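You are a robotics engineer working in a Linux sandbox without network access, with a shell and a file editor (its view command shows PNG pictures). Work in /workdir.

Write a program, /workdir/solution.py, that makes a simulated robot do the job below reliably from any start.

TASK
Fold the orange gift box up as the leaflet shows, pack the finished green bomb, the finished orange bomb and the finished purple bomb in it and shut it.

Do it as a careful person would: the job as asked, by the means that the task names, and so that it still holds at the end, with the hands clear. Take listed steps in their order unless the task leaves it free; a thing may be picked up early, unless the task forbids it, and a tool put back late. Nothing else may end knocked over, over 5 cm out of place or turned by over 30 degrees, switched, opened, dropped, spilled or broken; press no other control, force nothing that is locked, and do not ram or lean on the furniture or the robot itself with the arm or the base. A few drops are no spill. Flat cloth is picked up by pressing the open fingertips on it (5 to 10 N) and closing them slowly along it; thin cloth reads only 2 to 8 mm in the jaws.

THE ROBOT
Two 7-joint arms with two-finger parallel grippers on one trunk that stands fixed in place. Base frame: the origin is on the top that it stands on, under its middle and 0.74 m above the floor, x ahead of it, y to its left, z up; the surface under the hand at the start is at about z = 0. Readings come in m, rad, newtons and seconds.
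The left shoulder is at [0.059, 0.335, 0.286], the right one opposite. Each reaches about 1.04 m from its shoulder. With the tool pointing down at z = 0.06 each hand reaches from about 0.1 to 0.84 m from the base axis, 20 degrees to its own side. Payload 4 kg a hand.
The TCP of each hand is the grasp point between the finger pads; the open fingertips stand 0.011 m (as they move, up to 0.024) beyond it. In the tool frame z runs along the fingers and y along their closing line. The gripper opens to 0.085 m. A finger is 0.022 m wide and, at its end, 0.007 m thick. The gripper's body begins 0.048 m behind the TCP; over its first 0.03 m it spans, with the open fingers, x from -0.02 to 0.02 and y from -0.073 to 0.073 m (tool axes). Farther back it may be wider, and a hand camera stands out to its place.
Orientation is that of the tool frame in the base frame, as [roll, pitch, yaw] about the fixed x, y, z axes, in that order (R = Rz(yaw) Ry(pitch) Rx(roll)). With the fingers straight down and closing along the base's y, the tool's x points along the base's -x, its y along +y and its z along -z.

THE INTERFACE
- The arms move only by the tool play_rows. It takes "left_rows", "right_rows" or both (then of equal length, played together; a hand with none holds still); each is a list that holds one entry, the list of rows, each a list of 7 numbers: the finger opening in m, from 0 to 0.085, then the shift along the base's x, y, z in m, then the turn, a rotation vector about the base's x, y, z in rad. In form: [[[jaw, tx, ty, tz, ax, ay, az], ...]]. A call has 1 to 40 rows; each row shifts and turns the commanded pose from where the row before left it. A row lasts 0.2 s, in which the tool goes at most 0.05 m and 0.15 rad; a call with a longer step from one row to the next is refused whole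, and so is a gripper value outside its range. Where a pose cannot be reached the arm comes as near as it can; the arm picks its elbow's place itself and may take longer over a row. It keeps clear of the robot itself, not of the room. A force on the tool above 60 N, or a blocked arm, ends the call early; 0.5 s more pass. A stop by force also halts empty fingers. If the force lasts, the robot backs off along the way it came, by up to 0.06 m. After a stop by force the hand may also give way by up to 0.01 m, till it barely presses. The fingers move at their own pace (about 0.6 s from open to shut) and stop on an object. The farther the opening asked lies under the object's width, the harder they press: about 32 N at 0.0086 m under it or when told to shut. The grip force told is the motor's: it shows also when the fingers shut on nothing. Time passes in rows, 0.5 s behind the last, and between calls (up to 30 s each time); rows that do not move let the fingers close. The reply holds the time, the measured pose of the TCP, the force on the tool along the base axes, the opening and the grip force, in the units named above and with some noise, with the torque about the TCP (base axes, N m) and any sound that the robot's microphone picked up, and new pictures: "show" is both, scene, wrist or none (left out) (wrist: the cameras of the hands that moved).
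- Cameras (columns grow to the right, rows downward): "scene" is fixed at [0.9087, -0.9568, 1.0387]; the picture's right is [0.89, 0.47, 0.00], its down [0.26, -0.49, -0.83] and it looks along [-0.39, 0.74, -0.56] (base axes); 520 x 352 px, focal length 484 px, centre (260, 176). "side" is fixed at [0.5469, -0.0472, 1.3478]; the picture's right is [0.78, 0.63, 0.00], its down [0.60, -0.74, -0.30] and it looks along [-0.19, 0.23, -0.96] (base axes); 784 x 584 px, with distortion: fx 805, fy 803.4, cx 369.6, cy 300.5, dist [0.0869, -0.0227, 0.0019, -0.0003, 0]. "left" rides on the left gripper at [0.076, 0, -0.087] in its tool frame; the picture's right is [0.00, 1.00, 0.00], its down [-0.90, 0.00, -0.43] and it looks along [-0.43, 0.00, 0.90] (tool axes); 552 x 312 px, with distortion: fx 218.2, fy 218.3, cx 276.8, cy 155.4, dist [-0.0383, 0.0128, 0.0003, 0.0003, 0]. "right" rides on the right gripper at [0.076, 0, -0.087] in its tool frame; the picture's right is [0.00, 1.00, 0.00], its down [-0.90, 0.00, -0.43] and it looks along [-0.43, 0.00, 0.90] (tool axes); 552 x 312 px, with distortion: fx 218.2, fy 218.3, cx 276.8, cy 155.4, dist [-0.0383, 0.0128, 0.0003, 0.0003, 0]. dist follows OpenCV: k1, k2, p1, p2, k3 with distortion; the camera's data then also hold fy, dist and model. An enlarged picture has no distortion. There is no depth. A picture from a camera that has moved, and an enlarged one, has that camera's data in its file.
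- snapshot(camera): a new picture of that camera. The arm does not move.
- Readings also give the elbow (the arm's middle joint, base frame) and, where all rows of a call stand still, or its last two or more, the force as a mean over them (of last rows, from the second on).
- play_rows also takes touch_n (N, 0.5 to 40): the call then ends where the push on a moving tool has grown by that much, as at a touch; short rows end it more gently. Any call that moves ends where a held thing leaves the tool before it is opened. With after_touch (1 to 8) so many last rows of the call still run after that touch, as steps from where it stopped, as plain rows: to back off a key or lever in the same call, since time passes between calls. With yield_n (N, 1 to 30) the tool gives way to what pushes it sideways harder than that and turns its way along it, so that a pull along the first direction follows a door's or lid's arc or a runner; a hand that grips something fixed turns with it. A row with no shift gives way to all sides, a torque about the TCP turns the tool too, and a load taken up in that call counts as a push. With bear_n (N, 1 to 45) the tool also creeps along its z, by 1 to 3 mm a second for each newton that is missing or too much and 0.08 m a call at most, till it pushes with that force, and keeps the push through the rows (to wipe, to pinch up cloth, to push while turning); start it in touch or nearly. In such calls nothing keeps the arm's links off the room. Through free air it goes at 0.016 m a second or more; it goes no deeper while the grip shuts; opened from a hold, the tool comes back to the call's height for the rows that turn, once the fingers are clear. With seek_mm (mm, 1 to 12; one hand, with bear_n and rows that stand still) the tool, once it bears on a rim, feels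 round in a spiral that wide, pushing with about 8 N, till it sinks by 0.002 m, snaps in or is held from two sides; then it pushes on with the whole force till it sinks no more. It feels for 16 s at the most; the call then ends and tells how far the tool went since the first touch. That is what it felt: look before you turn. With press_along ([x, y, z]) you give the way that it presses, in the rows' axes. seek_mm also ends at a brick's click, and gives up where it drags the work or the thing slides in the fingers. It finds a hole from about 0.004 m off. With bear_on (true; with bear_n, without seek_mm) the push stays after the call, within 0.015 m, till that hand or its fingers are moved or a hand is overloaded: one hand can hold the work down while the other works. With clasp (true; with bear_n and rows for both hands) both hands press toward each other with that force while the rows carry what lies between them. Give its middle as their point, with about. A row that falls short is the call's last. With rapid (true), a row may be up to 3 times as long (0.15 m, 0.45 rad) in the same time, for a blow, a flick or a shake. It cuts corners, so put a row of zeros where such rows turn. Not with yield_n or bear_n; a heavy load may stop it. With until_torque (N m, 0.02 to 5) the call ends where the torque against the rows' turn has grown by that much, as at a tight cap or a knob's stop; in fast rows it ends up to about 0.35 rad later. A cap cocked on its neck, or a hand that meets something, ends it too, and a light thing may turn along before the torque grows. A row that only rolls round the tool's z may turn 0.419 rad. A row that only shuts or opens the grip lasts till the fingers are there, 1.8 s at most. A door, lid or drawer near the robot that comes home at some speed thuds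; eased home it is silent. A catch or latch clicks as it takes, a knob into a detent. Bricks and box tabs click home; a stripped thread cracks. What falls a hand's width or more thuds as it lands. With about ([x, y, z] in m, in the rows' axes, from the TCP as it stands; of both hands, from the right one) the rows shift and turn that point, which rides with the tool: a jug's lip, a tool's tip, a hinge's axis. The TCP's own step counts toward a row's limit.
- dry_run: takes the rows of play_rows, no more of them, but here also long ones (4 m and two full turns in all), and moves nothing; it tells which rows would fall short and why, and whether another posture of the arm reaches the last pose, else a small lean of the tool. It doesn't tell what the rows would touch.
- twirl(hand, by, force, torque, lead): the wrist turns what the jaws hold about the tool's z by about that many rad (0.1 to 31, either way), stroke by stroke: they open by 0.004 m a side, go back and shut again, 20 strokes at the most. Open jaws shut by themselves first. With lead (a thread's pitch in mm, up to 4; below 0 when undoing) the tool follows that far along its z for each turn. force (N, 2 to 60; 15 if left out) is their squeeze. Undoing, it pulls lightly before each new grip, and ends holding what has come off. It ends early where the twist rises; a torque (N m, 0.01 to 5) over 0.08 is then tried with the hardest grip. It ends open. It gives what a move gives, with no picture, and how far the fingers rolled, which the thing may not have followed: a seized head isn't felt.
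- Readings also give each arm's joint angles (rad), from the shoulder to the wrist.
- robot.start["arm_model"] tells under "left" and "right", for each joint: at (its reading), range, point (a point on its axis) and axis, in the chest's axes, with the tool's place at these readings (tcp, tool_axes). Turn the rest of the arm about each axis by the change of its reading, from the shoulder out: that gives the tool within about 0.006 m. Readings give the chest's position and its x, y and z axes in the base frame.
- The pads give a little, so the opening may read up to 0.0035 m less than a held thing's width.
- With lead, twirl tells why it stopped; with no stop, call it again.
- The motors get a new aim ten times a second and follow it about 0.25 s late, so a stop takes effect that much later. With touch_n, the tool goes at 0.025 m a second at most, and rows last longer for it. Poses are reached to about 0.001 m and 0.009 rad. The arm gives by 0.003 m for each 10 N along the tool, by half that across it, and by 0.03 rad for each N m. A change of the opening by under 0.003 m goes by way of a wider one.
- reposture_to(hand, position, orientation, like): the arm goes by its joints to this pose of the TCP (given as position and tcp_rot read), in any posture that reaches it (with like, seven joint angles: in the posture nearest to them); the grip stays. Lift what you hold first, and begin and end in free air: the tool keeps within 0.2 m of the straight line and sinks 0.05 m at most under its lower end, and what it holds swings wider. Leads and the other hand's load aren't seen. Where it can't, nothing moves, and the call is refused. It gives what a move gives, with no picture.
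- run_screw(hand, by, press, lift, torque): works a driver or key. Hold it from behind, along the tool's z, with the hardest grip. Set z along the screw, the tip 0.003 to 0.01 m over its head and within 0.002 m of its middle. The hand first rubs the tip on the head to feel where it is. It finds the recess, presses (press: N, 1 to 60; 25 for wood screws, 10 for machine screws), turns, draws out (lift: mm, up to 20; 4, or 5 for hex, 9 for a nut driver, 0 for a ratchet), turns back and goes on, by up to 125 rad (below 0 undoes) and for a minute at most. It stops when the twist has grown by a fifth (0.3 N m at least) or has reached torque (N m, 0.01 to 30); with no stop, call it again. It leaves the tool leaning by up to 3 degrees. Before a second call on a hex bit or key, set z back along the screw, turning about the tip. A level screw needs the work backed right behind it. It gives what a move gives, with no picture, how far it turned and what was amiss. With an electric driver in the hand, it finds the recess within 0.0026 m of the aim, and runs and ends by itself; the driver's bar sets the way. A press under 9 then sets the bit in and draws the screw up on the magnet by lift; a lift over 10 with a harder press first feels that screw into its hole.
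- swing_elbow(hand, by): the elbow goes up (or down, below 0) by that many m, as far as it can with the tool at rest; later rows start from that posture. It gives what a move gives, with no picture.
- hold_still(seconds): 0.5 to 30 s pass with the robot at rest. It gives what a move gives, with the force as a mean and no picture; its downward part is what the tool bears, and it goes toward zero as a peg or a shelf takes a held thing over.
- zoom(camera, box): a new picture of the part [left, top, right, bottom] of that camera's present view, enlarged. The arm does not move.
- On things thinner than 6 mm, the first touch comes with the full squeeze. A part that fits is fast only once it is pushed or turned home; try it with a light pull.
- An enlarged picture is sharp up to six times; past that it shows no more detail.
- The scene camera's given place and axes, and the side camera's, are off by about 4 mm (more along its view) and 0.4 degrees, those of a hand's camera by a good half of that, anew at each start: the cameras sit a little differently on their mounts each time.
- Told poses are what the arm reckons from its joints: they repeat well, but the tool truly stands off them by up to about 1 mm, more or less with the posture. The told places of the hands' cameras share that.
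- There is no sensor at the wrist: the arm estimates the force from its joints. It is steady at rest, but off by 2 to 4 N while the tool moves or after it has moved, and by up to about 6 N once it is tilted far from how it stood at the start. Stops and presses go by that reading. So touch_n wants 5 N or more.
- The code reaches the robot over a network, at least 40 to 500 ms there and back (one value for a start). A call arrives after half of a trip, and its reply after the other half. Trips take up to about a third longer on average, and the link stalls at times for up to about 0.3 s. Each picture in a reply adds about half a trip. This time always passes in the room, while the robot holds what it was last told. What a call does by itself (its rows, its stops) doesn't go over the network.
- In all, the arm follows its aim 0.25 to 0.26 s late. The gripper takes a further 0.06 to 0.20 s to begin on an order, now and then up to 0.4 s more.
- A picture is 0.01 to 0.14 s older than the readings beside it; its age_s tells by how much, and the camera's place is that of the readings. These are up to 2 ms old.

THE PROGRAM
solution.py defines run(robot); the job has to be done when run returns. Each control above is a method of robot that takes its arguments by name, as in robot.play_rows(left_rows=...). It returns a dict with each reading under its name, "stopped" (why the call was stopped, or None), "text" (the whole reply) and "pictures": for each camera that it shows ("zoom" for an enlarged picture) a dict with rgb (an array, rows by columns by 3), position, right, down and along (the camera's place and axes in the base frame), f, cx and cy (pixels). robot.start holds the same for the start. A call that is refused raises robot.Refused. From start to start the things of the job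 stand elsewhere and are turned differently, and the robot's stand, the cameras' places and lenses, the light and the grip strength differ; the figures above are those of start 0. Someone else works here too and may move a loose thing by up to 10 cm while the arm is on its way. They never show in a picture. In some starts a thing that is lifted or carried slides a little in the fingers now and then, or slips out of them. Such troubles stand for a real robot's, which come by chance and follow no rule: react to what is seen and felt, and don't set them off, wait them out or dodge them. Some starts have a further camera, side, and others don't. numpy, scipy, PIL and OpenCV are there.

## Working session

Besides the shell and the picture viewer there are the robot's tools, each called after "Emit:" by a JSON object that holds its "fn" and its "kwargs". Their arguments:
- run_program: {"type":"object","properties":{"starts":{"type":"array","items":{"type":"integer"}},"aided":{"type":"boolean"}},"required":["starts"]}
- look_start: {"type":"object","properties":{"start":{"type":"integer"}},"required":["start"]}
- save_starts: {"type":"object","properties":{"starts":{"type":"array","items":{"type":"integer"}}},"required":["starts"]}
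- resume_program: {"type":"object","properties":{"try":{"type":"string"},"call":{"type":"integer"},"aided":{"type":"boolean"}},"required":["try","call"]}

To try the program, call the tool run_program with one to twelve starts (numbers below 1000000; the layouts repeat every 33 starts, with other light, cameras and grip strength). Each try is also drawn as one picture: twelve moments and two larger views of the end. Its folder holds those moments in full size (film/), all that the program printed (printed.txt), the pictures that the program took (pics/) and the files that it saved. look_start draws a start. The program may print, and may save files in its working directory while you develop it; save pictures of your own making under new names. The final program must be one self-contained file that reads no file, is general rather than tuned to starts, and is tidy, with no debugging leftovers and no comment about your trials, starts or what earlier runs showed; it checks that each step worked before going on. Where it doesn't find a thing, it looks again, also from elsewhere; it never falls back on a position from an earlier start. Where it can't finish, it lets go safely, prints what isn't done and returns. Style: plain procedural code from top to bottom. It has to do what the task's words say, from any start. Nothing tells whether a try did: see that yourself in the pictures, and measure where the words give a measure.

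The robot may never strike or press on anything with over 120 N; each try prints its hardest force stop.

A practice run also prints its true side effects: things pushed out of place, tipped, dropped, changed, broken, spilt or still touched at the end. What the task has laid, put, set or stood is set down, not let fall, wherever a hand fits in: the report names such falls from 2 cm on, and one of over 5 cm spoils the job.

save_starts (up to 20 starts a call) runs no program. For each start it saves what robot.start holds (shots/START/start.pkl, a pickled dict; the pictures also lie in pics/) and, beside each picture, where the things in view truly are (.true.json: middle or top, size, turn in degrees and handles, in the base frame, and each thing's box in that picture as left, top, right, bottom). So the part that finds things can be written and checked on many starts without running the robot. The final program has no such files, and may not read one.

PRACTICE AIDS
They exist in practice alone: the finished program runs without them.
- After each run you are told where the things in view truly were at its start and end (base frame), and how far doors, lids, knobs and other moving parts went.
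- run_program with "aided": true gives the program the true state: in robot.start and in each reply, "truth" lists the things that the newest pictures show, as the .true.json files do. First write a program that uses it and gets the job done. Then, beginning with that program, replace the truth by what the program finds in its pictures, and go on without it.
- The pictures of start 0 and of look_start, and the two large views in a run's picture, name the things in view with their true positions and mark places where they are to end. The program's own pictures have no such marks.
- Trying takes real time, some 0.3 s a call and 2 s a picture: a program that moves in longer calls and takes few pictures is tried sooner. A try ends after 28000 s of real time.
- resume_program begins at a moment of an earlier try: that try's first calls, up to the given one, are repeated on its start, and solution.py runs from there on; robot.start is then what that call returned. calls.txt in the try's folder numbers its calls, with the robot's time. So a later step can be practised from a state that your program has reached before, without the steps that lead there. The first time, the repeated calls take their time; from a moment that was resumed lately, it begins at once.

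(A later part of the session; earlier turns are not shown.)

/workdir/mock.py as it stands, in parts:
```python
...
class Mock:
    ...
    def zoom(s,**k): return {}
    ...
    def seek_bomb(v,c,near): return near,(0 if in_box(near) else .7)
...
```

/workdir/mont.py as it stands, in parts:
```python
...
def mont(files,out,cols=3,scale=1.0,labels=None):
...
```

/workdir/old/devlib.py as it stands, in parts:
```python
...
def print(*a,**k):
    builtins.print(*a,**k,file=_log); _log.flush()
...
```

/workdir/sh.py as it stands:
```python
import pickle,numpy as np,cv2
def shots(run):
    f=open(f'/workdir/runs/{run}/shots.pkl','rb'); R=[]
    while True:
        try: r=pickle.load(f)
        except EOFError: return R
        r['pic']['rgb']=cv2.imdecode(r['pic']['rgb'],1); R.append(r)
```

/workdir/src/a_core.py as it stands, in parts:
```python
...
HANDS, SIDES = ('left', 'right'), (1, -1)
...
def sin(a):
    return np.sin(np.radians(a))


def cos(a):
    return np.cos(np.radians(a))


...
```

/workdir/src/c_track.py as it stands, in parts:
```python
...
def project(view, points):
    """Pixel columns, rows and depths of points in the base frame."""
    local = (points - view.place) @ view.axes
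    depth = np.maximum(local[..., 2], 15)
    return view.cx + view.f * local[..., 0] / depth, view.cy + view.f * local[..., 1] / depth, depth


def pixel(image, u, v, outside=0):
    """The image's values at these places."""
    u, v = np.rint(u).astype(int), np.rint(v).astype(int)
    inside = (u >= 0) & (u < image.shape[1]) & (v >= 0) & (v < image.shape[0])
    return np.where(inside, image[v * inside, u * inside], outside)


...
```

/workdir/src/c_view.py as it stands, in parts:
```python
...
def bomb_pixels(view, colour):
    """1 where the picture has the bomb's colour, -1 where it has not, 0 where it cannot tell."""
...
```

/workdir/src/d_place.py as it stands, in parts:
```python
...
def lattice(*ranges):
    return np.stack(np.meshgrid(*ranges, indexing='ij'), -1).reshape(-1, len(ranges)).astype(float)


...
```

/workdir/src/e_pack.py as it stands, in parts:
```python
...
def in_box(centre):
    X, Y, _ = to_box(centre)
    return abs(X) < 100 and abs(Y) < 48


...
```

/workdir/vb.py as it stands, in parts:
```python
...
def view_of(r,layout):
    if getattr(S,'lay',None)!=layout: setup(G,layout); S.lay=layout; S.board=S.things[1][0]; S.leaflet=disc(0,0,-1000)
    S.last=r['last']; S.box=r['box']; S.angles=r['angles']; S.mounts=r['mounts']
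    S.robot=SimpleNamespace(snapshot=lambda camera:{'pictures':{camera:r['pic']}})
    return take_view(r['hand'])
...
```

```bash
cd /workdir; cat m2a.txt; for s in 101 103 106 109 114 122; do echo "-- $s"; grep -h "^up\|^fell\|FAILED\|STOP" runs/062_start$s/log.txt | cut -c1-170; done; python3 - <<'E'
import glob; from mont import mont
fs=[f for s in (101,103,106,109,114,122) for f in sorted(glob.glob(f'runs/062_start{s}/pics/*zoom.png'))]
import cv2
ims=[cv2.resize(cv2.imread(f),(276,156),interpolation=cv2.INTER_AREA) for f in fs]
mont(ims,'v/a.png',4,1,[f[14:17]+' '+f[-12:-9] for f in fs])
E
```

```text
==== layout 14 The box is folded, packed and shut.
  room -27, 10 at [ 260 -168 56.5] ppppppp creas-fron
  room 5, 10 at [ 260 -168 56.5]  creas-back
  room 5, 10 at [ 257.5 -182 55 ]  (back wall (215, 38, -45) -1 [1, -1]) stand-wall
  room 5, 29 at [ 215 -132 86.5] p stand-wall
  room -75, 24 at [ 232.5 -123 103.5] c turni-ears
  room -214, 25 at [230 177 78] c turni-ears
  room -29, 24 at [270 306 69.5] c creas-side rolli-side
  room -23, 24 at [237.5 212 92 ] c creas-side rolli-side turni-wing
  room -69, 24 at [252.5 337 92 ] c turni-wing
  room -38, 25 at [237.5 163 90.5] c creas-the
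  room -66, 24 at [312.5 55 128 ] c (grip green left 0 -2) packi-gree (grip orange left 0 -12) packi-oran (grip purple left 0 38) packi-purp bendi-lid shutt-the
  cpu 51 clock 1146
==== layout 25 The box is folded, packed and shut.
  room -42, 7 at [ 247.5 -203 52 ] ppppppp creas-fron
  room 6, 6 at [ 252.5 -211 49.5]  creas-back
  room 6, 0 at [ 242.5 -211 55 ]  (back wall (175, 38, 30) -1 [1, -1]) stand-wall
  room 6, 6 at [ 250 -214 48]  stand-wall
  room -31, 25 at [215 237 82.5] cc turni-ears
  room -92, 26 at [217.5 58 122 ] c turni-ears creas-side rolli-side
  room -180, 24 at [247.5 360 68 ] cc creas-side rolli-side turni-wing
  room -18, 25 at [237.5 212 105 ] cc turni-wing creas-the
  room -65, 24 at [277.5 -66 -57.5] cc (grip green left 0 62) packi-gree (grip orange left 0 -98) packi-oran (grip purple left 0 -148) packi-purp bendi-lid shutt-the
  cpu 66 clock 1176 
  ! hit stand_back_wall<held (-32, 'r', array([ 156., -296.,  233.])) 
  ! reach travel<carry (-34, 'r', array([284., 313., 300.])) 
  ! reach carry<carry_into (-13, 'l', array([259.,  81.,  71.]))
==== layout 28 The box is folded, packed and shut.
  room -61, 23 at [ 280 -145 59.5] pppppppppppppp creas-fron creas-back (back wall (175, 38, 30) -1 [1, -1]) stand-wall stand-wall
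  room -26, 23 at [ 270 -180 45] c turni-ears
  room -133, 25 at [ 232.5 -129 103.5] c turni-ears
  room -33, 26 at [307.5 -52 102 ] c creas-side rolli-side
  room -11, 24 at [ 272.5 -100 85 ] c creas-side rolli-side
  room -25, 26 at [285 -78 95] c turni-wing
  room -95, 26 at [317.5 -63 82.5] c turni-wing creas-the
  room -72, 25 at [360 6 110.5] c (grip green left 10 0) packi-gree (grip orange left 0 0) packi-oran (grip purple left 0 20) packi-purp bendi-lid shutt-the
  cpu 32 clock 1243
==== layout 29 The box is folded, packed and shut.
  room -24, 21 at [ 275 -154 58] pp creas-fron creas-back (back wall (175, 38, 30) -1 [1, -1]) stand-wall stand-wall
  room -31, 20 at [170 266 82] cc turni-ears
  room -87, 25 at [222.5 118 122 ] cc turni-ears
  room -7, 24 at [220 106 107.5] c creas-side rolli-side
  room -141, 24 at [ 245 -132 85] c creas-side rolli-side
  room -31, 25 at [ 242.5 -120 99 ] c turni-wing
  room -170, 25 at [ 260 -120 75] c turni-wing creas-the
  room -77, 24 at [317.5 49 126.5] c (grip green left 10 -4) packi-gree (grip orange left 0 -4) packi-oran (grip purple left 0 36) packi-purp bendi-lid shutt-the
  cpu 36 clock 1037 
  ! reach carry<carry_into (-10, 'r', array([ 237., -196.,   68.])) 
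  ! reach travel<carry (0, 'r', array([225., 289., 223.]))
==== layout 30 The box is folded, packed and shut.
  room -32, 23 at [285 134 119] ppppppppppp creas-fron creas-back (back wall (215, 38, -45) 1 [-1, -1]) stand-wall stand-wall
  room -114, 20 at [260 360 85] c turni-ears
  room -39, 25 at [220 291 89.5] cc turni-ears
  room 6, 20 at [225 182 90.5] c creas-side rolli-side
  room -62, 24 at [272.5 309 72 ] c creas-side rolli-side turni-wing
  room -31, 27 at [262.5 342 90.5] c turni-wing
  room -38, 24 at [247.5 165 90.5] c creas-the
  room -68, 22 at [287.5 71 135 ] c (grip green right 10 25) packi-gree (grip orange left 20 75) packi-oran (grip purple right 10 -25) packi-purp bendi-lid shutt-the
  cpu 54 clock 1223 
  ! reach travel<push_blank (-41, 'r', array([398., 270., 300.])) 
  ! reach travel<views_from_above (-17, 'r', array([275., 294., 300.])) 
  ! reach travel<carry (-5, 'r', array([306., 270., 300.]))
-- 101
up green {'centre': [0.176, 0.159, 0.038], 'size': [0.056, 0.056, 0.052], 'yaw': -68.0, 'tilt': 0, 'foot_top_z': [0.012, 0.064]}
fell green {'centre': [0.141, 0.004, 0.024], 'size': [0.056, 0.056, 0.052], 'yaw': -158.0, 'tilt': 110, 'foot_top_z': [-0.012, 0.06]}
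  STOP a pose is out of reach right hand out of reach, approached as far as the arm can: row 15 (row 15: the arm would meet the robot's body; short by 0.013 m and 0.14 ra
  STOP a pose is out of reach right hand out of reach, approached as far as the arm can: row 4 (row 4: joint 6 at its end (1 is at the shoulder); short by 0.012 m and 0.0
  STOP a pose is out of reach right hand out of reach, approached as far as the arm can: row 2 (row 2: joint 6 at its end (1 is at the shoulder); short by 0.015 m and 0.0
  STOP a pose is out of reach right hand out of reach, approached as far as the arm can: row 2 (row 2: joint 6 at its end (1 is at the shoulder); short by 0.014 m and 0.0
  STOP a pose is out of reach right hand out of reach, approached as far as the arm can: row 11 (row 11: the arm would meet the other arm; short by 0.003 m and 0.035 rad)
fell orange {'centre': [0.275, 0.18, 0.035], 'size': [0.056, 0.056, 0.052], 'yaw': -68.0, 'tilt': 109, 'foot_top_z': [-0.005, 0.075]}
  STOP stopped in row 9 (left hand): the arm was blocked; the commanded pose is now the measured one 
FAILED stopped in row 9 (left hand): the arm was blocked; the commanded pose is now the measured one
FAILED the purple bomb is not to be seen
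-- 103
up green {'centre': [0.239, 0.179, 0.038], 'size': [0.056, 0.056, 0.052], 'yaw': -45.0, 'tilt': 0, 'foot_top_z': [0.012, 0.064]}
FAILED the green bomb is not to be seen
FAILED the orange bomb is not to be seen
  STOP a pose is out of reach right hand out of reach, approached as far as the arm can: row 4 (row 4: joint 4 at its end (1 is at the shoulder); short by 0.0 m and 0.14 
FAILED a pose is out of reach
  STOP a pose is out of reach right hand out of reach, approached as far as the arm can: row 2 (row 2: joint 4 at its end (1 is at the shoulder); short by 0.015 m and 0.0
  STOP a pose is out of reach right hand out of reach, approached as far as the arm can: row 2 (row 2: joint 4 at its end (1 is at the shoulder); short by 0.016 m and 0.0
  STOP a pose is out of reach right hand out of reach, approached as far as the arm can: row 2 (row 2: joint 4 at its end (1 is at the shoulder); short by 0.016 m and 0.0
-- 106
up green {'centre': [0.198, 0.213, 0.038], 'size': [0.056, 0.056, 0.052], 'yaw': -178.0, 'tilt': 0, 'foot_top_z': [0.012, 0.064]}
  STOP a pose is out of reach right hand out of reach, approached as far as the arm can: row 1 (row 1: joint 4, 6 at its end (1 is at the shoulder); short by 0.011 m and 
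FAILED the green bomb is not to be seen
  STOP a pose is out of reach right hand out of reach, approached as far as the arm can: row 5 (row 5: joint 6 at its end (1 is at the shoulder); short by 0.003 m and 0.0
FAILED the orange bomb is not to be seen
FAILED the purple bomb is not to be seen
-- 109
  STOP a pose is out of reach right hand out of reach, approached as far as the arm can: row 6 (row 6: joint 4 at its end (1 is at the shoulder); short by 0.008 m and 0.0
up green {'centre': [0.196, 0.302, 0.038], 'size': [0.056, 0.056, 0.052], 'yaw': -166.0, 'tilt': 0, 'foot_top_z': [0.012, 0.064]}
  STOP a pose is out of reach right hand out of reach, approached as far as the arm can: row 14 (row 14: the arm would meet the other arm; short by 0.006 m and 0.105 rad)
  STOP a pose is out of reach right hand out of reach, approached as far as the arm can: row 1 (row 1: the arm would meet the other arm; short by 0.001 m and 0.122 rad)
FAILED a pose is out of reach
FAILED the orange bomb is not to be seen
  STOP a pose is out of reach left hand out of reach, approached as far as the arm can: row 4 (row 4: joint 4 at its end (1 is at the shoulder); short by 0.0 m and 0.07 r
FAILED a pose is out of reach
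-- 114
up green {'centre': [0.204, 0.135, 0.038], 'size': [0.056, 0.056, 0.052], 'yaw': 81.0, 'tilt': 0, 'foot_top_z': [0.012, 0.064]}
FAILED the green bomb was not picked up
fell orange {'centre': [0.113, 0.074, 0.024], 'size': [0.056, 0.056, 0.052], 'yaw': -88.0, 'tilt': 110, 'foot_top_z': [-0.02, 0.067]}
  STOP a pose is out of reach right hand out of reach, approached as far as the arm can: row 15 (row 15: the arm would meet the robot's body; short by 0.003 m and 0.035 r
  STOP a pose is out of reach right hand out of reach, approached as far as the arm can: row 3 (row 3: the arm would meet the other arm; short by 0.014 m and 0.0 rad)
  STOP a pose is out of reach right hand out of reach, approached as far as the arm can: row 1 (row 1: the arm would meet the other arm; short by 0.012 m and 0.0 rad)
  STOP a pose is out of reach right hand out of reach, approached as far as the arm can: row 1 (row 1: the arm would meet the other arm; short by 0.014 m and 0.0 rad)
FAILED the purple bomb is not to be seen
-- 122
up green {'centre': [0.096, 0.574, 0.038], 'size': [0.056, 0.056, 0.052], 'yaw': -93.0, 'tilt': 0, 'foot_top_z': [0.012, 0.064]}
fell green {'centre': [0.244, 0.674, 0.024], 'size': [0.056, 0.056, 0.052], 'yaw': 158.0, 'tilt': 111, 'foot_top_z': [-0.023, 0.07]}
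FAILED the orange bomb is not to be seen
FAILED the purple bomb is not to be seen
```

View /workdir/v/a.png

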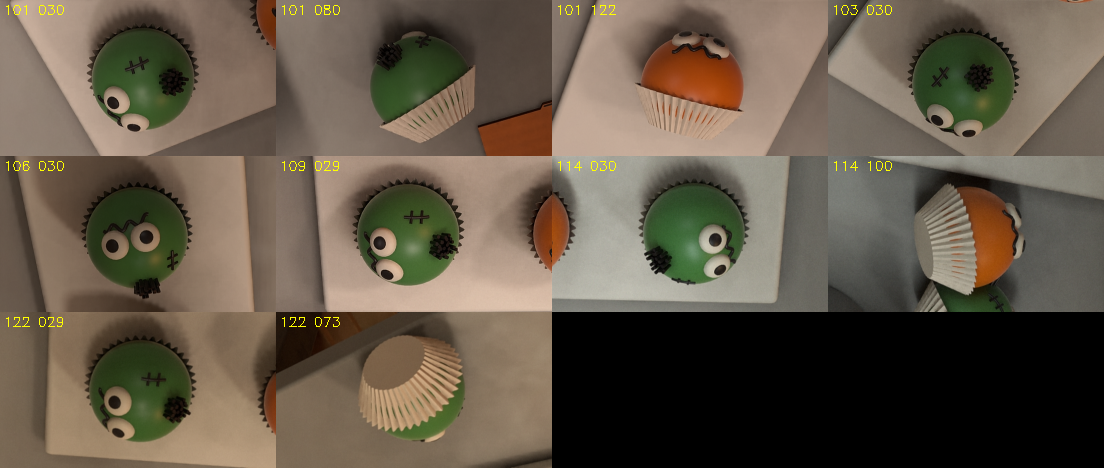

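```bash
cd /workdir; cat > vb2.py <<'E'
from vb import *
import sys
def seek_top(views, colour, near, rim=0.2, R=25.):
    tilts = np.r_[[[0, 0]], lattice((62, 110, 150), range(0, 360, 10))]
    tops = np.c_[sin(tilts[:, 0]) * cos(tilts[:, 1]), sin(tilts[:, 0]) * sin(tilts[:, 1]), cos(tilts[:, 0])]
    centres, spots = near + lattice(range(-16, 17, 2), range(-16, 17, 2), [0]), lattice(*[np.linspace(-1.25, 1.25, 26)] * 2)
    both, either = 0, 1
    for view in views:
        ray = (near - view.place) / np.linalg.norm(near - view.place)
        right = np.cross(view.axes[:, 1], ray)
        right /= np.linalg.norm(right)
        across, depth = spots @ [right, np.cross(ray, right)], 1 - (spots ** 2).sum(1, keepdims=True)
        expected = np.float32((depth > 0) & ((across - np.sqrt(abs(depth)) * ray) @ tops.T > -rim))
        image, (u, v, distance) = np.float32(bomb_pixels(view, colour)), project(view, near)
        found = np.argwhere(image > 0)[:, ::-1]
        found = found[np.hypot(*(found - [u, v]).T) < 38 * view.f / distance]
        if len(found) > 20:
            cv2.fillConvexPoly(image, cv2.convexHull(np.int32(found)), 1)
        seen = pixel(image, *project(view, centres[:, None] + R * across)[:2])
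        both, either = both + np.float32(seen > 0) @ expected, either + (seen > 0).sum(1, keepdims=True) + np.float32(seen < 0) @ expected
    fits = both / either
    i, j = np.unravel_index(fits[:, 1:].argmax(), fits[:, 1:].shape)
    return centres[i], tilts[j + 1], fits[:, 1:].max(), fits[:, 0].max()
if __name__=='__main__':
  rim=float(sys.argv[1]); R_=float(sys.argv[2]); UP=[]
  for run in ['061_start%d'%s for s in(100,101,109,118,122)]+['062_start%d'%s for s in(101,103,106,109,114,122)]:
    R=shots(run); lay=int(run[9:])%33
    for i in range(len(R)-1):
        r,q=R[i:i+2]
        if (r['hand'],q['hand'])!=HANDS or r['last']['left_position'][2]<.39 or r['last']['right_position'][2]<.39 or not r['bombs']: continue
        if run<'062' and (r['angles'].get('tuck',0)<25 or i>130 and '100' in run): continue
        V=[view_of(r,lay),view_of(q,lay)]
        for c,P in q['truth']['bombs'].items():
            if P[2]<0 or c not in r['bombs'] or in_box(P): continue
            mid=(V[0].place+V[1].place)/2
            if np.linalg.norm((mid-P)[:2])>330: continue
            near,fit=seek_bomb(V,c,P)
            if near is None: print(run,i,c,'none',P); continue
            cen,t,f1,f0=seek_top(V,c,near,rim,R_); z=round(P[2])
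            if z in(38,26) and np.linalg.norm(near-P)<15: UP.append((f1-f0,f0,fit,run[4:],i,c))
            else: print(run,i,c[:3],P,'ring %.2f'%fit,near-P,cen-P,t,'tip %.2f up %.2f'%(f1,f0))
  print(len(UP)); [print('UP %.2f %.2f %.2f'%u[:3],*u[3:]) for u in sorted(UP)[::-1][:8]]
E
python3 vb2.py 0.2 25
```

```text
061_start100 100 green none [262.  -6.  28.]
062_start101 24 gre [141.   4.  24.] ring 0.40 [ 2.  -2.   1.5] [ 0.  -4.   1.5] [110. 110.] tip 0.85 up 0.52
062_start101 24 ora [275. 180.  35.] ring 0.44 [-4.  -4.   2.5] [-4.  -2.   2.5] [110.  20.] tip 0.88 up 0.55
062_start101 32 ora [275. 180.  35.] ring 0.44 [-5.  -2.   2.5] [-5.  -2.   2.5] [110.  20.] tip 0.88 up 0.60
062_start101 34 ora [275. 180.  35.] ring 0.44 [-4.  -2.   2.5] [-4.  -2.   2.5] [110.  20.] tip 0.87 up 0.56
062_start106 13 gre [236. 242.  35.] ring 0.21 [-1.  10.   2.5] [ 1.  -2.   2.5] [110. 100.] tip 0.79 up 0.36
062_start106 17 gre [236. 242.  35.] ring 0.31 [0.  2.  2.5] [ 2.  -2.   2.5] [110. 110.] tip 0.82 up 0.41
062_start106 23 gre [236. 242.  35.] ring 0.16 [-3.  18.  -9.5] [-1.   2.  -9.5] [110. 100.] tip 0.51 up 0.26
062_start106 27 gre [236. 242.  35.] ring 0.31 [1.  2.  2.5] [ 3.  -2.   2.5] [110. 100.] tip 0.80 up 0.42
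062_start106 33 green none [236. 242.  35.]
062_start106 37 gre [236. 242.  35.] ring 0.29 [-1.   3.   2.5] [ 1.  -1.   2.5] [110. 100.] tip 0.82 up 0.42
062_start109 17 ora [151. 275.  35.] ring 0.22 [-14.    9.   -9.5] [-8.  -1.  -9.5] [110. 100.] tip 0.58 up 0.41
062_start122 35 pur [252. 534.  36.] ring 0.17 [-28.    9.    1.5] [-32.   11.    1.5] [150. 350.] tip 0.49 up 0.27
20
UP 0.40 0.19 0.17 start106 33 purple
UP 0.03 0.86 0.68 start122 13 purple
UP 0.03 0.89 0.69 start106 27 purple
UP 0.03 0.85 0.65 start101 15 purple
UP 0.02 0.88 0.73 start103 15 orange
UP 0.02 0.88 0.77 start122 13 orange
UP 0.02 0.90 0.71 start106 23 purple
UP 0.02 0.91 0.71 start106 17 purple
```

```bash
cd /workdir && ls && wc -l src/*.py && cat mk.sh
```

```text
__pycache__
aided.py
col.py
draw1.py
e7.py
e8.py
e9.py
exa.py
feas.py
fitpush.py
gap.pkl
l1.py
l2.py
l3.py
last.sh
lay.py
lg.py
lg.sh
loc.py
log.txt
m.png
m2a.txt
m2b.txt
maps.py
mk.sh
mock.py
mock2.py
mont.py
o1.txt
o2.txt
old
pics
plan0.py
plan1.py
plan10.py
plan11.py
plan12.py
plan2.py
plan3.py
plan4.py
plan5.py
plan6.py
plan7.py
plan8.py
plan9.py
rec.py
recs.py
res.py
res10.pkl
res14.pkl
res25.pkl
res28.pkl
res29.pkl
res30.pkl
runs
sh.py
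shots
show_true.py
sim.py
solution.py
src
start0
t1.py
t2.py
t3.py
t4.py
t5.py
t6.py
t7.py
t8.py
t9.py
tab.py
tables.json
top.log
true_poses.json
v
vb.py
vb2.py
vis.py
vt.py
vt1.py
vt2.py
vt3.py
vt4.py
vt5.py
vt6.py
watch.py
world.py
x1.py
x2.py
x3.py
  294 src/a_core.py
   74 src/b_model.py
   26 src/c_see.py
  276 src/c_track.py
  148 src/c_view.py
  235 src/d_fold.py
  381 src/d_place.py
   42 src/dev.py
  146 src/e_pack.py
   67 src/f_shut.py
  249 src/g_main.py
 1938 total
#!/bin/bash
# development build: sources + dev helpers + experiment
cat src/[a-y]_*.py src/dev.py "$@" > solution.py; python3 -m py_compile solution.py
```

```bash
cd /workdir && cat src/a_core.py src/b_model.py
```

```text
import re
from functools import partial
from types import SimpleNamespace

import cv2
import numpy as np
from scipy import ndimage, optimize
from scipy.spatial.transform import Rotation

HANDS, SIDES = ('left', 'right'), (1, -1)
SHOULDER = {'left': np.array([60., 330., 286.]), 'right': np.array([60., -330., 286.])}
UPPER_ARM, FOREARM, WRIST_BACK = 421., 314., 309.5
BOMB_RADIUS, BOARD_HEIGHT = 25.5, 12.
CRUISE = 300.  # the TCP's height at which a hand and its load pass over the open lid

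# The robot, its latest readings, the hands' commanded poses and what is known of the scene.
S = SimpleNamespace(robot=None, last=None, aim={}, holder=None, clicked=False, rehearsal=None, too_tight=[], out_of_reach=[],
                    box=None, angles={}, hoped={}, mounts={}, bombs={}, table=None, board=None, leaflet=None, things=[])


class Failed(Exception):
    """A step could not be done."""


# ---------------------------------------------------------------- geometry (mm and degrees)

def sin(a):
    return np.sin(np.radians(a))


def cos(a):
    return np.cos(np.radians(a))


def angle_of(x, y):
    return np.degrees(np.arctan2(y, x))


def wrap(a):
    return (a + 180) % 360 - 180


def turn(x=0., y=0., z=0.):
    return cv2.Rodrigues(np.radians([x, y, z]))[0]


def pointing_down(yaw):
    return np.array([[cos(yaw), sin(yaw), 0], [sin(yaw), -cos(yaw), 0], [0, 0, -1.]])


def to_world(points, box=None):
    x, y, yaw = S.box if box is None else box
    return np.asarray(points, float) @ turn(z=yaw).T + [x, y, 0]


def to_box(points, box=None):
    x, y, yaw = S.box if box is None else box
    return (np.asarray(points, float) - [x, y, 0]) @ turn(z=yaw)


def angle(crease):
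    return S.angles.get(crease, 0)


def tip_length(gap):
    """How far the fingertips stand beyond the TCP."""
    return 24 - np.sqrt(57 ** 2 - 5 ** 2) + np.sqrt(57 ** 2 - (gap / 2 - 5) ** 2)


def world_pose(point, axes, gap=0., x=0., y=0.):
    """The pose (TCP, axes, opening) that puts the point (x, y) of the fingertips' plane at `point`."""
    return np.asarray(point, float) - axes @ [x, y, tip_length(gap)], axes, gap


def at(side, X, Y, Z, yaw=-90, lean=0, fwd=0, gap=0, x=0, y=0):
    """A pose in the box's frame, mirrored for side -1; the hand leans outward by `lean` and to the front by `fwd`."""
    axes = turn(z=S.box[2]) @ turn(y=side * lean) @ turn(x=fwd) @ pointing_down(yaw if side > 0 else 180 - yaw)
    return world_pose(to_world([side * X, Y, Z]), axes, gap, x, side * y)


def ready(side):
    """Where a hand waits and has the box in view: as nearly abreast of it as there is room for."""
    def swung(by):
        place, axes, gap = at(side, 200, -50, 230, yaw=-20, lean=20, gap=85)
        return to_world(turn(z=-side * by) @ to_box(place)), turn(z=-side * by) @ axes, gap

    if S.rehearsal is not None:
        return ()
    return max(map(swung, (0, 12, -12, 24, 36, -24, 48, 60, -40, 72, -56, 84)),
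               key=lambda pose: min(hand_room(arm(side), *pose[:2], S.things + ROBOT_PARTS), pose[0][0] - 150, 10))


def backed(pose, distance):
    """The pose drawn back along the fingers."""
    return pose[0] - distance * pose[1][:, 2], pose[1], pose[2]


def shifted(pose, dx=0., dy=0., dz=0., gap=None):
    return pose[0] + [dx, dy, dz], pose[1], pose[2] if gap is None else gap


def high(pose):
    return shifted(pose, dz=max(CRUISE - pose[0][2], 0))


# ---------------------------------------------------------------- motion

def call(control, **arguments):
    try:
        S.last = control(**arguments)
    except S.robot.Refused as why:
        raise Failed(str(why)) from None
    S.clicked |= 'click' in S.last['text']
    dbg_note(S.last)


def measured(hand):
    axes = Rotation.from_euler('xyz', S.last[hand + '_tcp_rot']).as_matrix()
    return 1000 * np.array(S.last[hand + '_position']), axes, 1000 * S.last[hand + '_finger_gap']


def tip(hand):
    """Where the fingertips' middle is, in the box's frame."""
    place, axes, gap = measured(hand)
    return to_box(place + axes[:, 2] * tip_length(gap))


def force(hand):
    return np.array(S.last[hand + '_contact_force']) @ turn(z=S.box[2])


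def sync(hand):
    place, axes, gap = measured(hand)
    S.aim[hand] = place, axes, S.aim[hand][2] if hand in S.aim else min(max(gap, 0), 85)


def split(hand, pose):
    """A pose's tilt (a rotation vector) and yaw, the yaw unwound as the wrist has to hold it."""
    place, axes, _ = pose
    yaw = angle_of(axes[0, 0] - axes[1, 1], axes[1, 0] + axes[0, 1])
    reach = place - WRIST_BACK * axes[:, 2] - SHOULDER[hand]
    outward = angle_of(reach[0], reach[1])
    tilt = Rotation.from_matrix(axes @ pointing_down(yaw).T).as_rotvec(degrees=True)
    return tilt, outward + wrap(yaw - outward)


def rows_for(keys, step):
    """Rows that take the hands through keys: dicts of hand -> pose, with 'rows' for a least number of rows."""
    hands = [hand for hand in HANDS if any(hand in key for key in keys)]
    rows, owners = {hand: [] for hand in hands}, []
    now = {hand: S.aim[hand] for hand in hands}
    for index, key in enumerate(keys):
        count, ends = key.get('rows', 1), {}
        for hand in hands:
            a, b = now[hand], key.get(hand, now[hand])
            (tilt_a, yaw_a), (tilt_b, yaw_b) = split(hand, a), split(hand, b)
            ends[hand] = a, b, tilt_a, tilt_b, yaw_a, yaw_b
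            swing = np.linalg.norm(tilt_b - tilt_a) + abs(yaw_b - yaw_a)
            count = max(count, int(np.ceil(max(np.linalg.norm(b[0] - a[0]) / key.get('step', step), swing / 8) - 1e-6)))
        for hand in hands:
            a, b, tilt_a, tilt_b, yaw_a, yaw_b = ends[hand]
            before = a[1]
            for t in np.arange(1, count + 1) / count:
                axes = turn(*(tilt_a + t * (tilt_b - tilt_a))) @ pointing_down(yaw_a + t * (yaw_b - yaw_a))
                gap = np.clip(a[2] + t * (b[2] - a[2]), 0, 85)
                spin = Rotation.from_matrix(axes @ before.T).as_rotvec()
                rows[hand].append([float(v) for v in (gap / 1000, *(b[0] - a[0]) / count / 1000, *spin)])
                before = axes
            now[hand] = b
        owners += [index] * count
    return rows, now, owners


def play(keys, step=40, carrying=False, roughly=False, **options):
    """Move through the keys. Returns whether a touch (or the loss of what is carried) ended the move; fails on other stops."""
    if S.rehearsal is not None:
        S.rehearsal += keys
        return False
    rows, ends, owners = rows_for(keys, step)
    for first in range(0, len(owners), 40):
        call(S.robot.play_rows, **{hand + '_rows': [rows[hand][first:first + 40]] for hand in rows}, **options)
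        why = S.last['stopped'] or ('a pose is out of reach' if 'short by' in S.last['text'] else None)
        if not why:
            continue
        dbg_stop(why)
        for hand in rows:
            sync(hand)
        if roughly and not S.last['stopped']:
            return False
        if 'held thing' in why and not carrying:
            row = re.search(r'row (\d+)', why)
            done = owners[min(first + (int(row.group(1)) - 1 if row else 0), len(owners) - 1)]
            goals = {hand: pose for key in keys[:done + 1] for hand, pose in key.items() if hand in HANDS}
            return play([{**keys[done], **goals}] + keys[done + 1:], step, False, roughly, **options)
        if 'held thing' in why or 'changed by' in why:
            return True
        raise Failed(why)
    S.aim.update(ends)
    return False


def move(hand, poses, **options):
    """Move one hand through poses; a pair (pose, n) takes n rows at least."""
    return play([{hand: p[0], 'rows': p[1]} if len(p) == 2 else {hand: p} for p in poses], **options)


def travel(goals):
    """Bring hands to their poses, over the top of all that stands on the table and in a bow round the trunk."""
    def midway(hand):
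        a, b = high(S.aim[hand]), high(goals[hand])
        (tilt_a, yaw_a), (tilt_b, yaw_b), (x, y, z) = split(hand, a), split(hand, b), (a[0] + b[0]) / 2
        return np.array([max(x, 300 - 0.3 * abs(y)), y, z]), turn(*(tilt_a + tilt_b) / 2) @ pointing_down((yaw_a + yaw_b) / 2), b[2]

    if S.rehearsal is not None:
        return
    far = [hand for hand in goals if np.linalg.norm((goals[hand][0] - S.aim[hand][0])[:2]) > 50]
    if far:
        play([{hand: high(S.aim[hand]) for hand in far}, {hand: midway(hand) for hand in far}, {hand: high(goals[hand]) for hand in far}], roughly=True)
    if any(not np.allclose(a, b, atol=0.01) for hand in goals for a, b in zip(goals[hand], S.aim[hand])):
        play([goals])


def wait(seconds):
    if S.rehearsal is None:
        call(S.robot.hold_still, seconds=seconds)


def raise_elbow(hand):
    """Swing an elbow that has drifted toward the other arm back up."""
    tcp, axes, _ = measured(hand)
    drift = 1000 * np.array(S.last[hand + '_elbow']) - elbow_for(hand, tcp - WRIST_BACK * axes[:, 2])
    if drift[1] * np.sign(SHOULDER[hand][1]) < -40:
        call(S.robot.swing_elbow, hand=hand, by=0.1)
        dbg_log('elbow', drift, 1000 * np.array(S.last[hand + '_elbow']) - elbow_for(hand, tcp - WRIST_BACK * axes[:, 2]), S.last['text'][:150])


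def touch(hand, pose, newtons=6):
    """Creep toward the pose until something is felt; tells whether it was."""
    return move(hand, [pose], step=2, touch_n=newtons)


def hold_down(hand, pose, way, newtons=35):
    """Come by way of some poses, press the card onto the table and keep pressing while the other hand works."""
    move(hand, way + [backed(pose, 16)])
    if S.rehearsal is not None:
        S.rehearsal += [{'pressed': pose[0] + pose[1] @ [0, y * pose[2] / 2, 24]} for y in (1, -1)]
        return
    raise_elbow(hand)
    if not touch(hand, backed(pose, -12)):
        raise Failed('the card was not felt under the hand')
    still = [[S.aim[hand][2] / 1000] + [0.] * 6] * 6
    call(S.robot.play_rows, **{hand + '_rows': [still]}, bear_n=newtons, bear_on=True, press_along=[0, 0, -1])
    sync(hand)
    S.holder = hand, way
    dbg('hold', hand)


def let_go():
    """Take the pressing hand off the card and back the way it came."""
    if S.holder:
        (hand, way), S.holder = S.holder, None
        move(hand, [(shifted(S.aim[hand], dz=28), 4)])
        sync(hand)
        move(hand, way[::-1] + [ready(1 if hand == arm(1) else -1)])
        sync(hand)


def begin(robot):
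    S.robot, S.last, S.aim = robot, robot.start, {}
    for hand in HANDS:
        sync(hand)


def arm(side):
    """The hand on that side of the box."""
    return HANDS[0 if side * sin(S.box[2]) > 0 else 1]


def other(hand):
    return HANDS[hand == 'left']


def go_home():
    """Bring each hand in front of its shoulder, with the elbow up and the wrist in the middle of its range."""
    for hand in sorted(HANDS, key=lambda hand: abs(measured(hand)[0][1] - SHOULDER[hand][1])):
        for x, y, z in ((0.38, 1, 0.32), (0.38, 1.4, 0.38), (0.45, 0.8, 0.42)):
            try:
                call(S.robot.reposture_to, hand=hand, position=[x, y * SHOULDER[hand][1] / 1000, z], orientation=[np.pi, 0., 0.],
                     like=[0., 0.1, 0., 1.65, 0., 1.4, 0.])
                break
            except Failed as why:
                dbg_log('home refused', hand, why)
                continue
        sync(hand)


# ---------------------------------------------------------------- the box's shape

HALF_CARD = 1.25


def make_panels():
    """The blank's panels: name -> (parent, a point on the crease, the crease's axis, outline), as the blank lies flat.

    The floor's own angle is its tilt off the table, which it has while the creased back wall lies flat."""
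    def both(points):
        return points + [(-x, y) for x, y in points[::-1]]

    panels = {
        'floor': (None, (0, 51), (-1, 0), both([(107, -51), (107, 51)])),
        'front': ('floor', (0, -51), (-1, 0), both([(104, -119.4), (104, -51)])),
        'back': ('floor', (0, 51), (1, 0), both([(104, 51), (104, 119.2)])),
        'lid': ('back', (0, 119.2), (1, 0), both([(98.5, 119.2), (98.5, 218.1)])),
        'tuck': ('lid', (0, 218.1), (1, 0), both([(93, 218.1), (93, 260), (87.2, 275.8), (72, 282.4)]))}
    ear = [(104, 54), (151.3, 54), (151.3, 101), (129, 116.6), (104, 116.6)]
    wing = [(96.3, 124), (104, 124.5), (126.5, 132.5), (145, 148.5), (157.3, 169), (157.3, 193), (99, 214), (96.3, 214)]
    for side in (1, -1):
        for name, parent, crease, outline in (
                (('ear', side, 1), 'back', 104, ear),
                (('ear', side, -1), 'front', 104, [(x, -y) for x, y in ear]),
                (('wing', side), 'lid', 96.3, wing),
                (('outer', side), 'floor', 107, [(107, -52), (175.5, -52), (175.5, 52), (107, 52)]),
                (('top', side), ('outer', side), 175.5, [(175.5, -49), (181.4, -49), (181.4, 49), (175.5, 49)]),
                (('inner', side), ('top', side), 181.4, [(181.4, -48.4), (248.8, -45.4), (248.8, 45.4), (181.4, 48.4)])):
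            panels[name] = parent, (side * crease, 0), (0, -side), [(side * x, y) for x, y in outline]
    return panels


PANELS = make_panels()


def frames(angles):
    """Each panel's axes and shift from the flat blank to the box's frame, with the creases at these angles."""
    placed = {None: (np.eye(3), np.array([0, 0, HALF_CARD]))}
    for name, (parent, point, axis, _) in PANELS.items():
        axes, shift = placed[parent]
        if angles.get(name):
            bend, point = turn(*np.multiply(axis, angles[name])), np.array([*point, 0.])
            axes, shift = axes @ bend, shift + axes @ (point - bend @ point)
        placed[name] = axes, shift
    return np.array([placed[name][0] for name in PANELS]), np.array([placed[name][1] for name in PANELS])


def folded(angles):
    """Each panel's outline in the box's frame."""
    return {name: np.array(PANELS[name][3]) @ axes[:, :2].T + shift for name, axes, shift in zip(PANELS, *frames(angles))}


def hangs_on(panel, crease):
    return panel is not None and (panel == crease or hangs_on(PANELS[panel][0], crease))


def along_outline(outline, spacing):
    """Points along a closed outline, and the direction of the edge at each."""
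    points, directions = [], []
    for a, b in zip(outline, np.roll(outline, -1, 0)):
        length = np.linalg.norm(b - a)
        count = max(round(length / spacing), 1)
        points.append(a + (np.arange(count)[:, None] + 0.5) / count * (b - a))
        directions.append(np.tile((b - a) / length, (count, 1)))
    return np.concatenate(points), np.concatenate(directions)


def placed_at(points, boxes):
    """Points of the box's frame in the base frame, for many poses of the box at once."""
    c, s = cos(boxes[:, 2:]), sin(boxes[:, 2:])
    X, Y = points[:, 0], points[:, 1]
    return boxes[:, :1] + c * X - s * Y, boxes[:, 1:2] + s * X + c * Y
```

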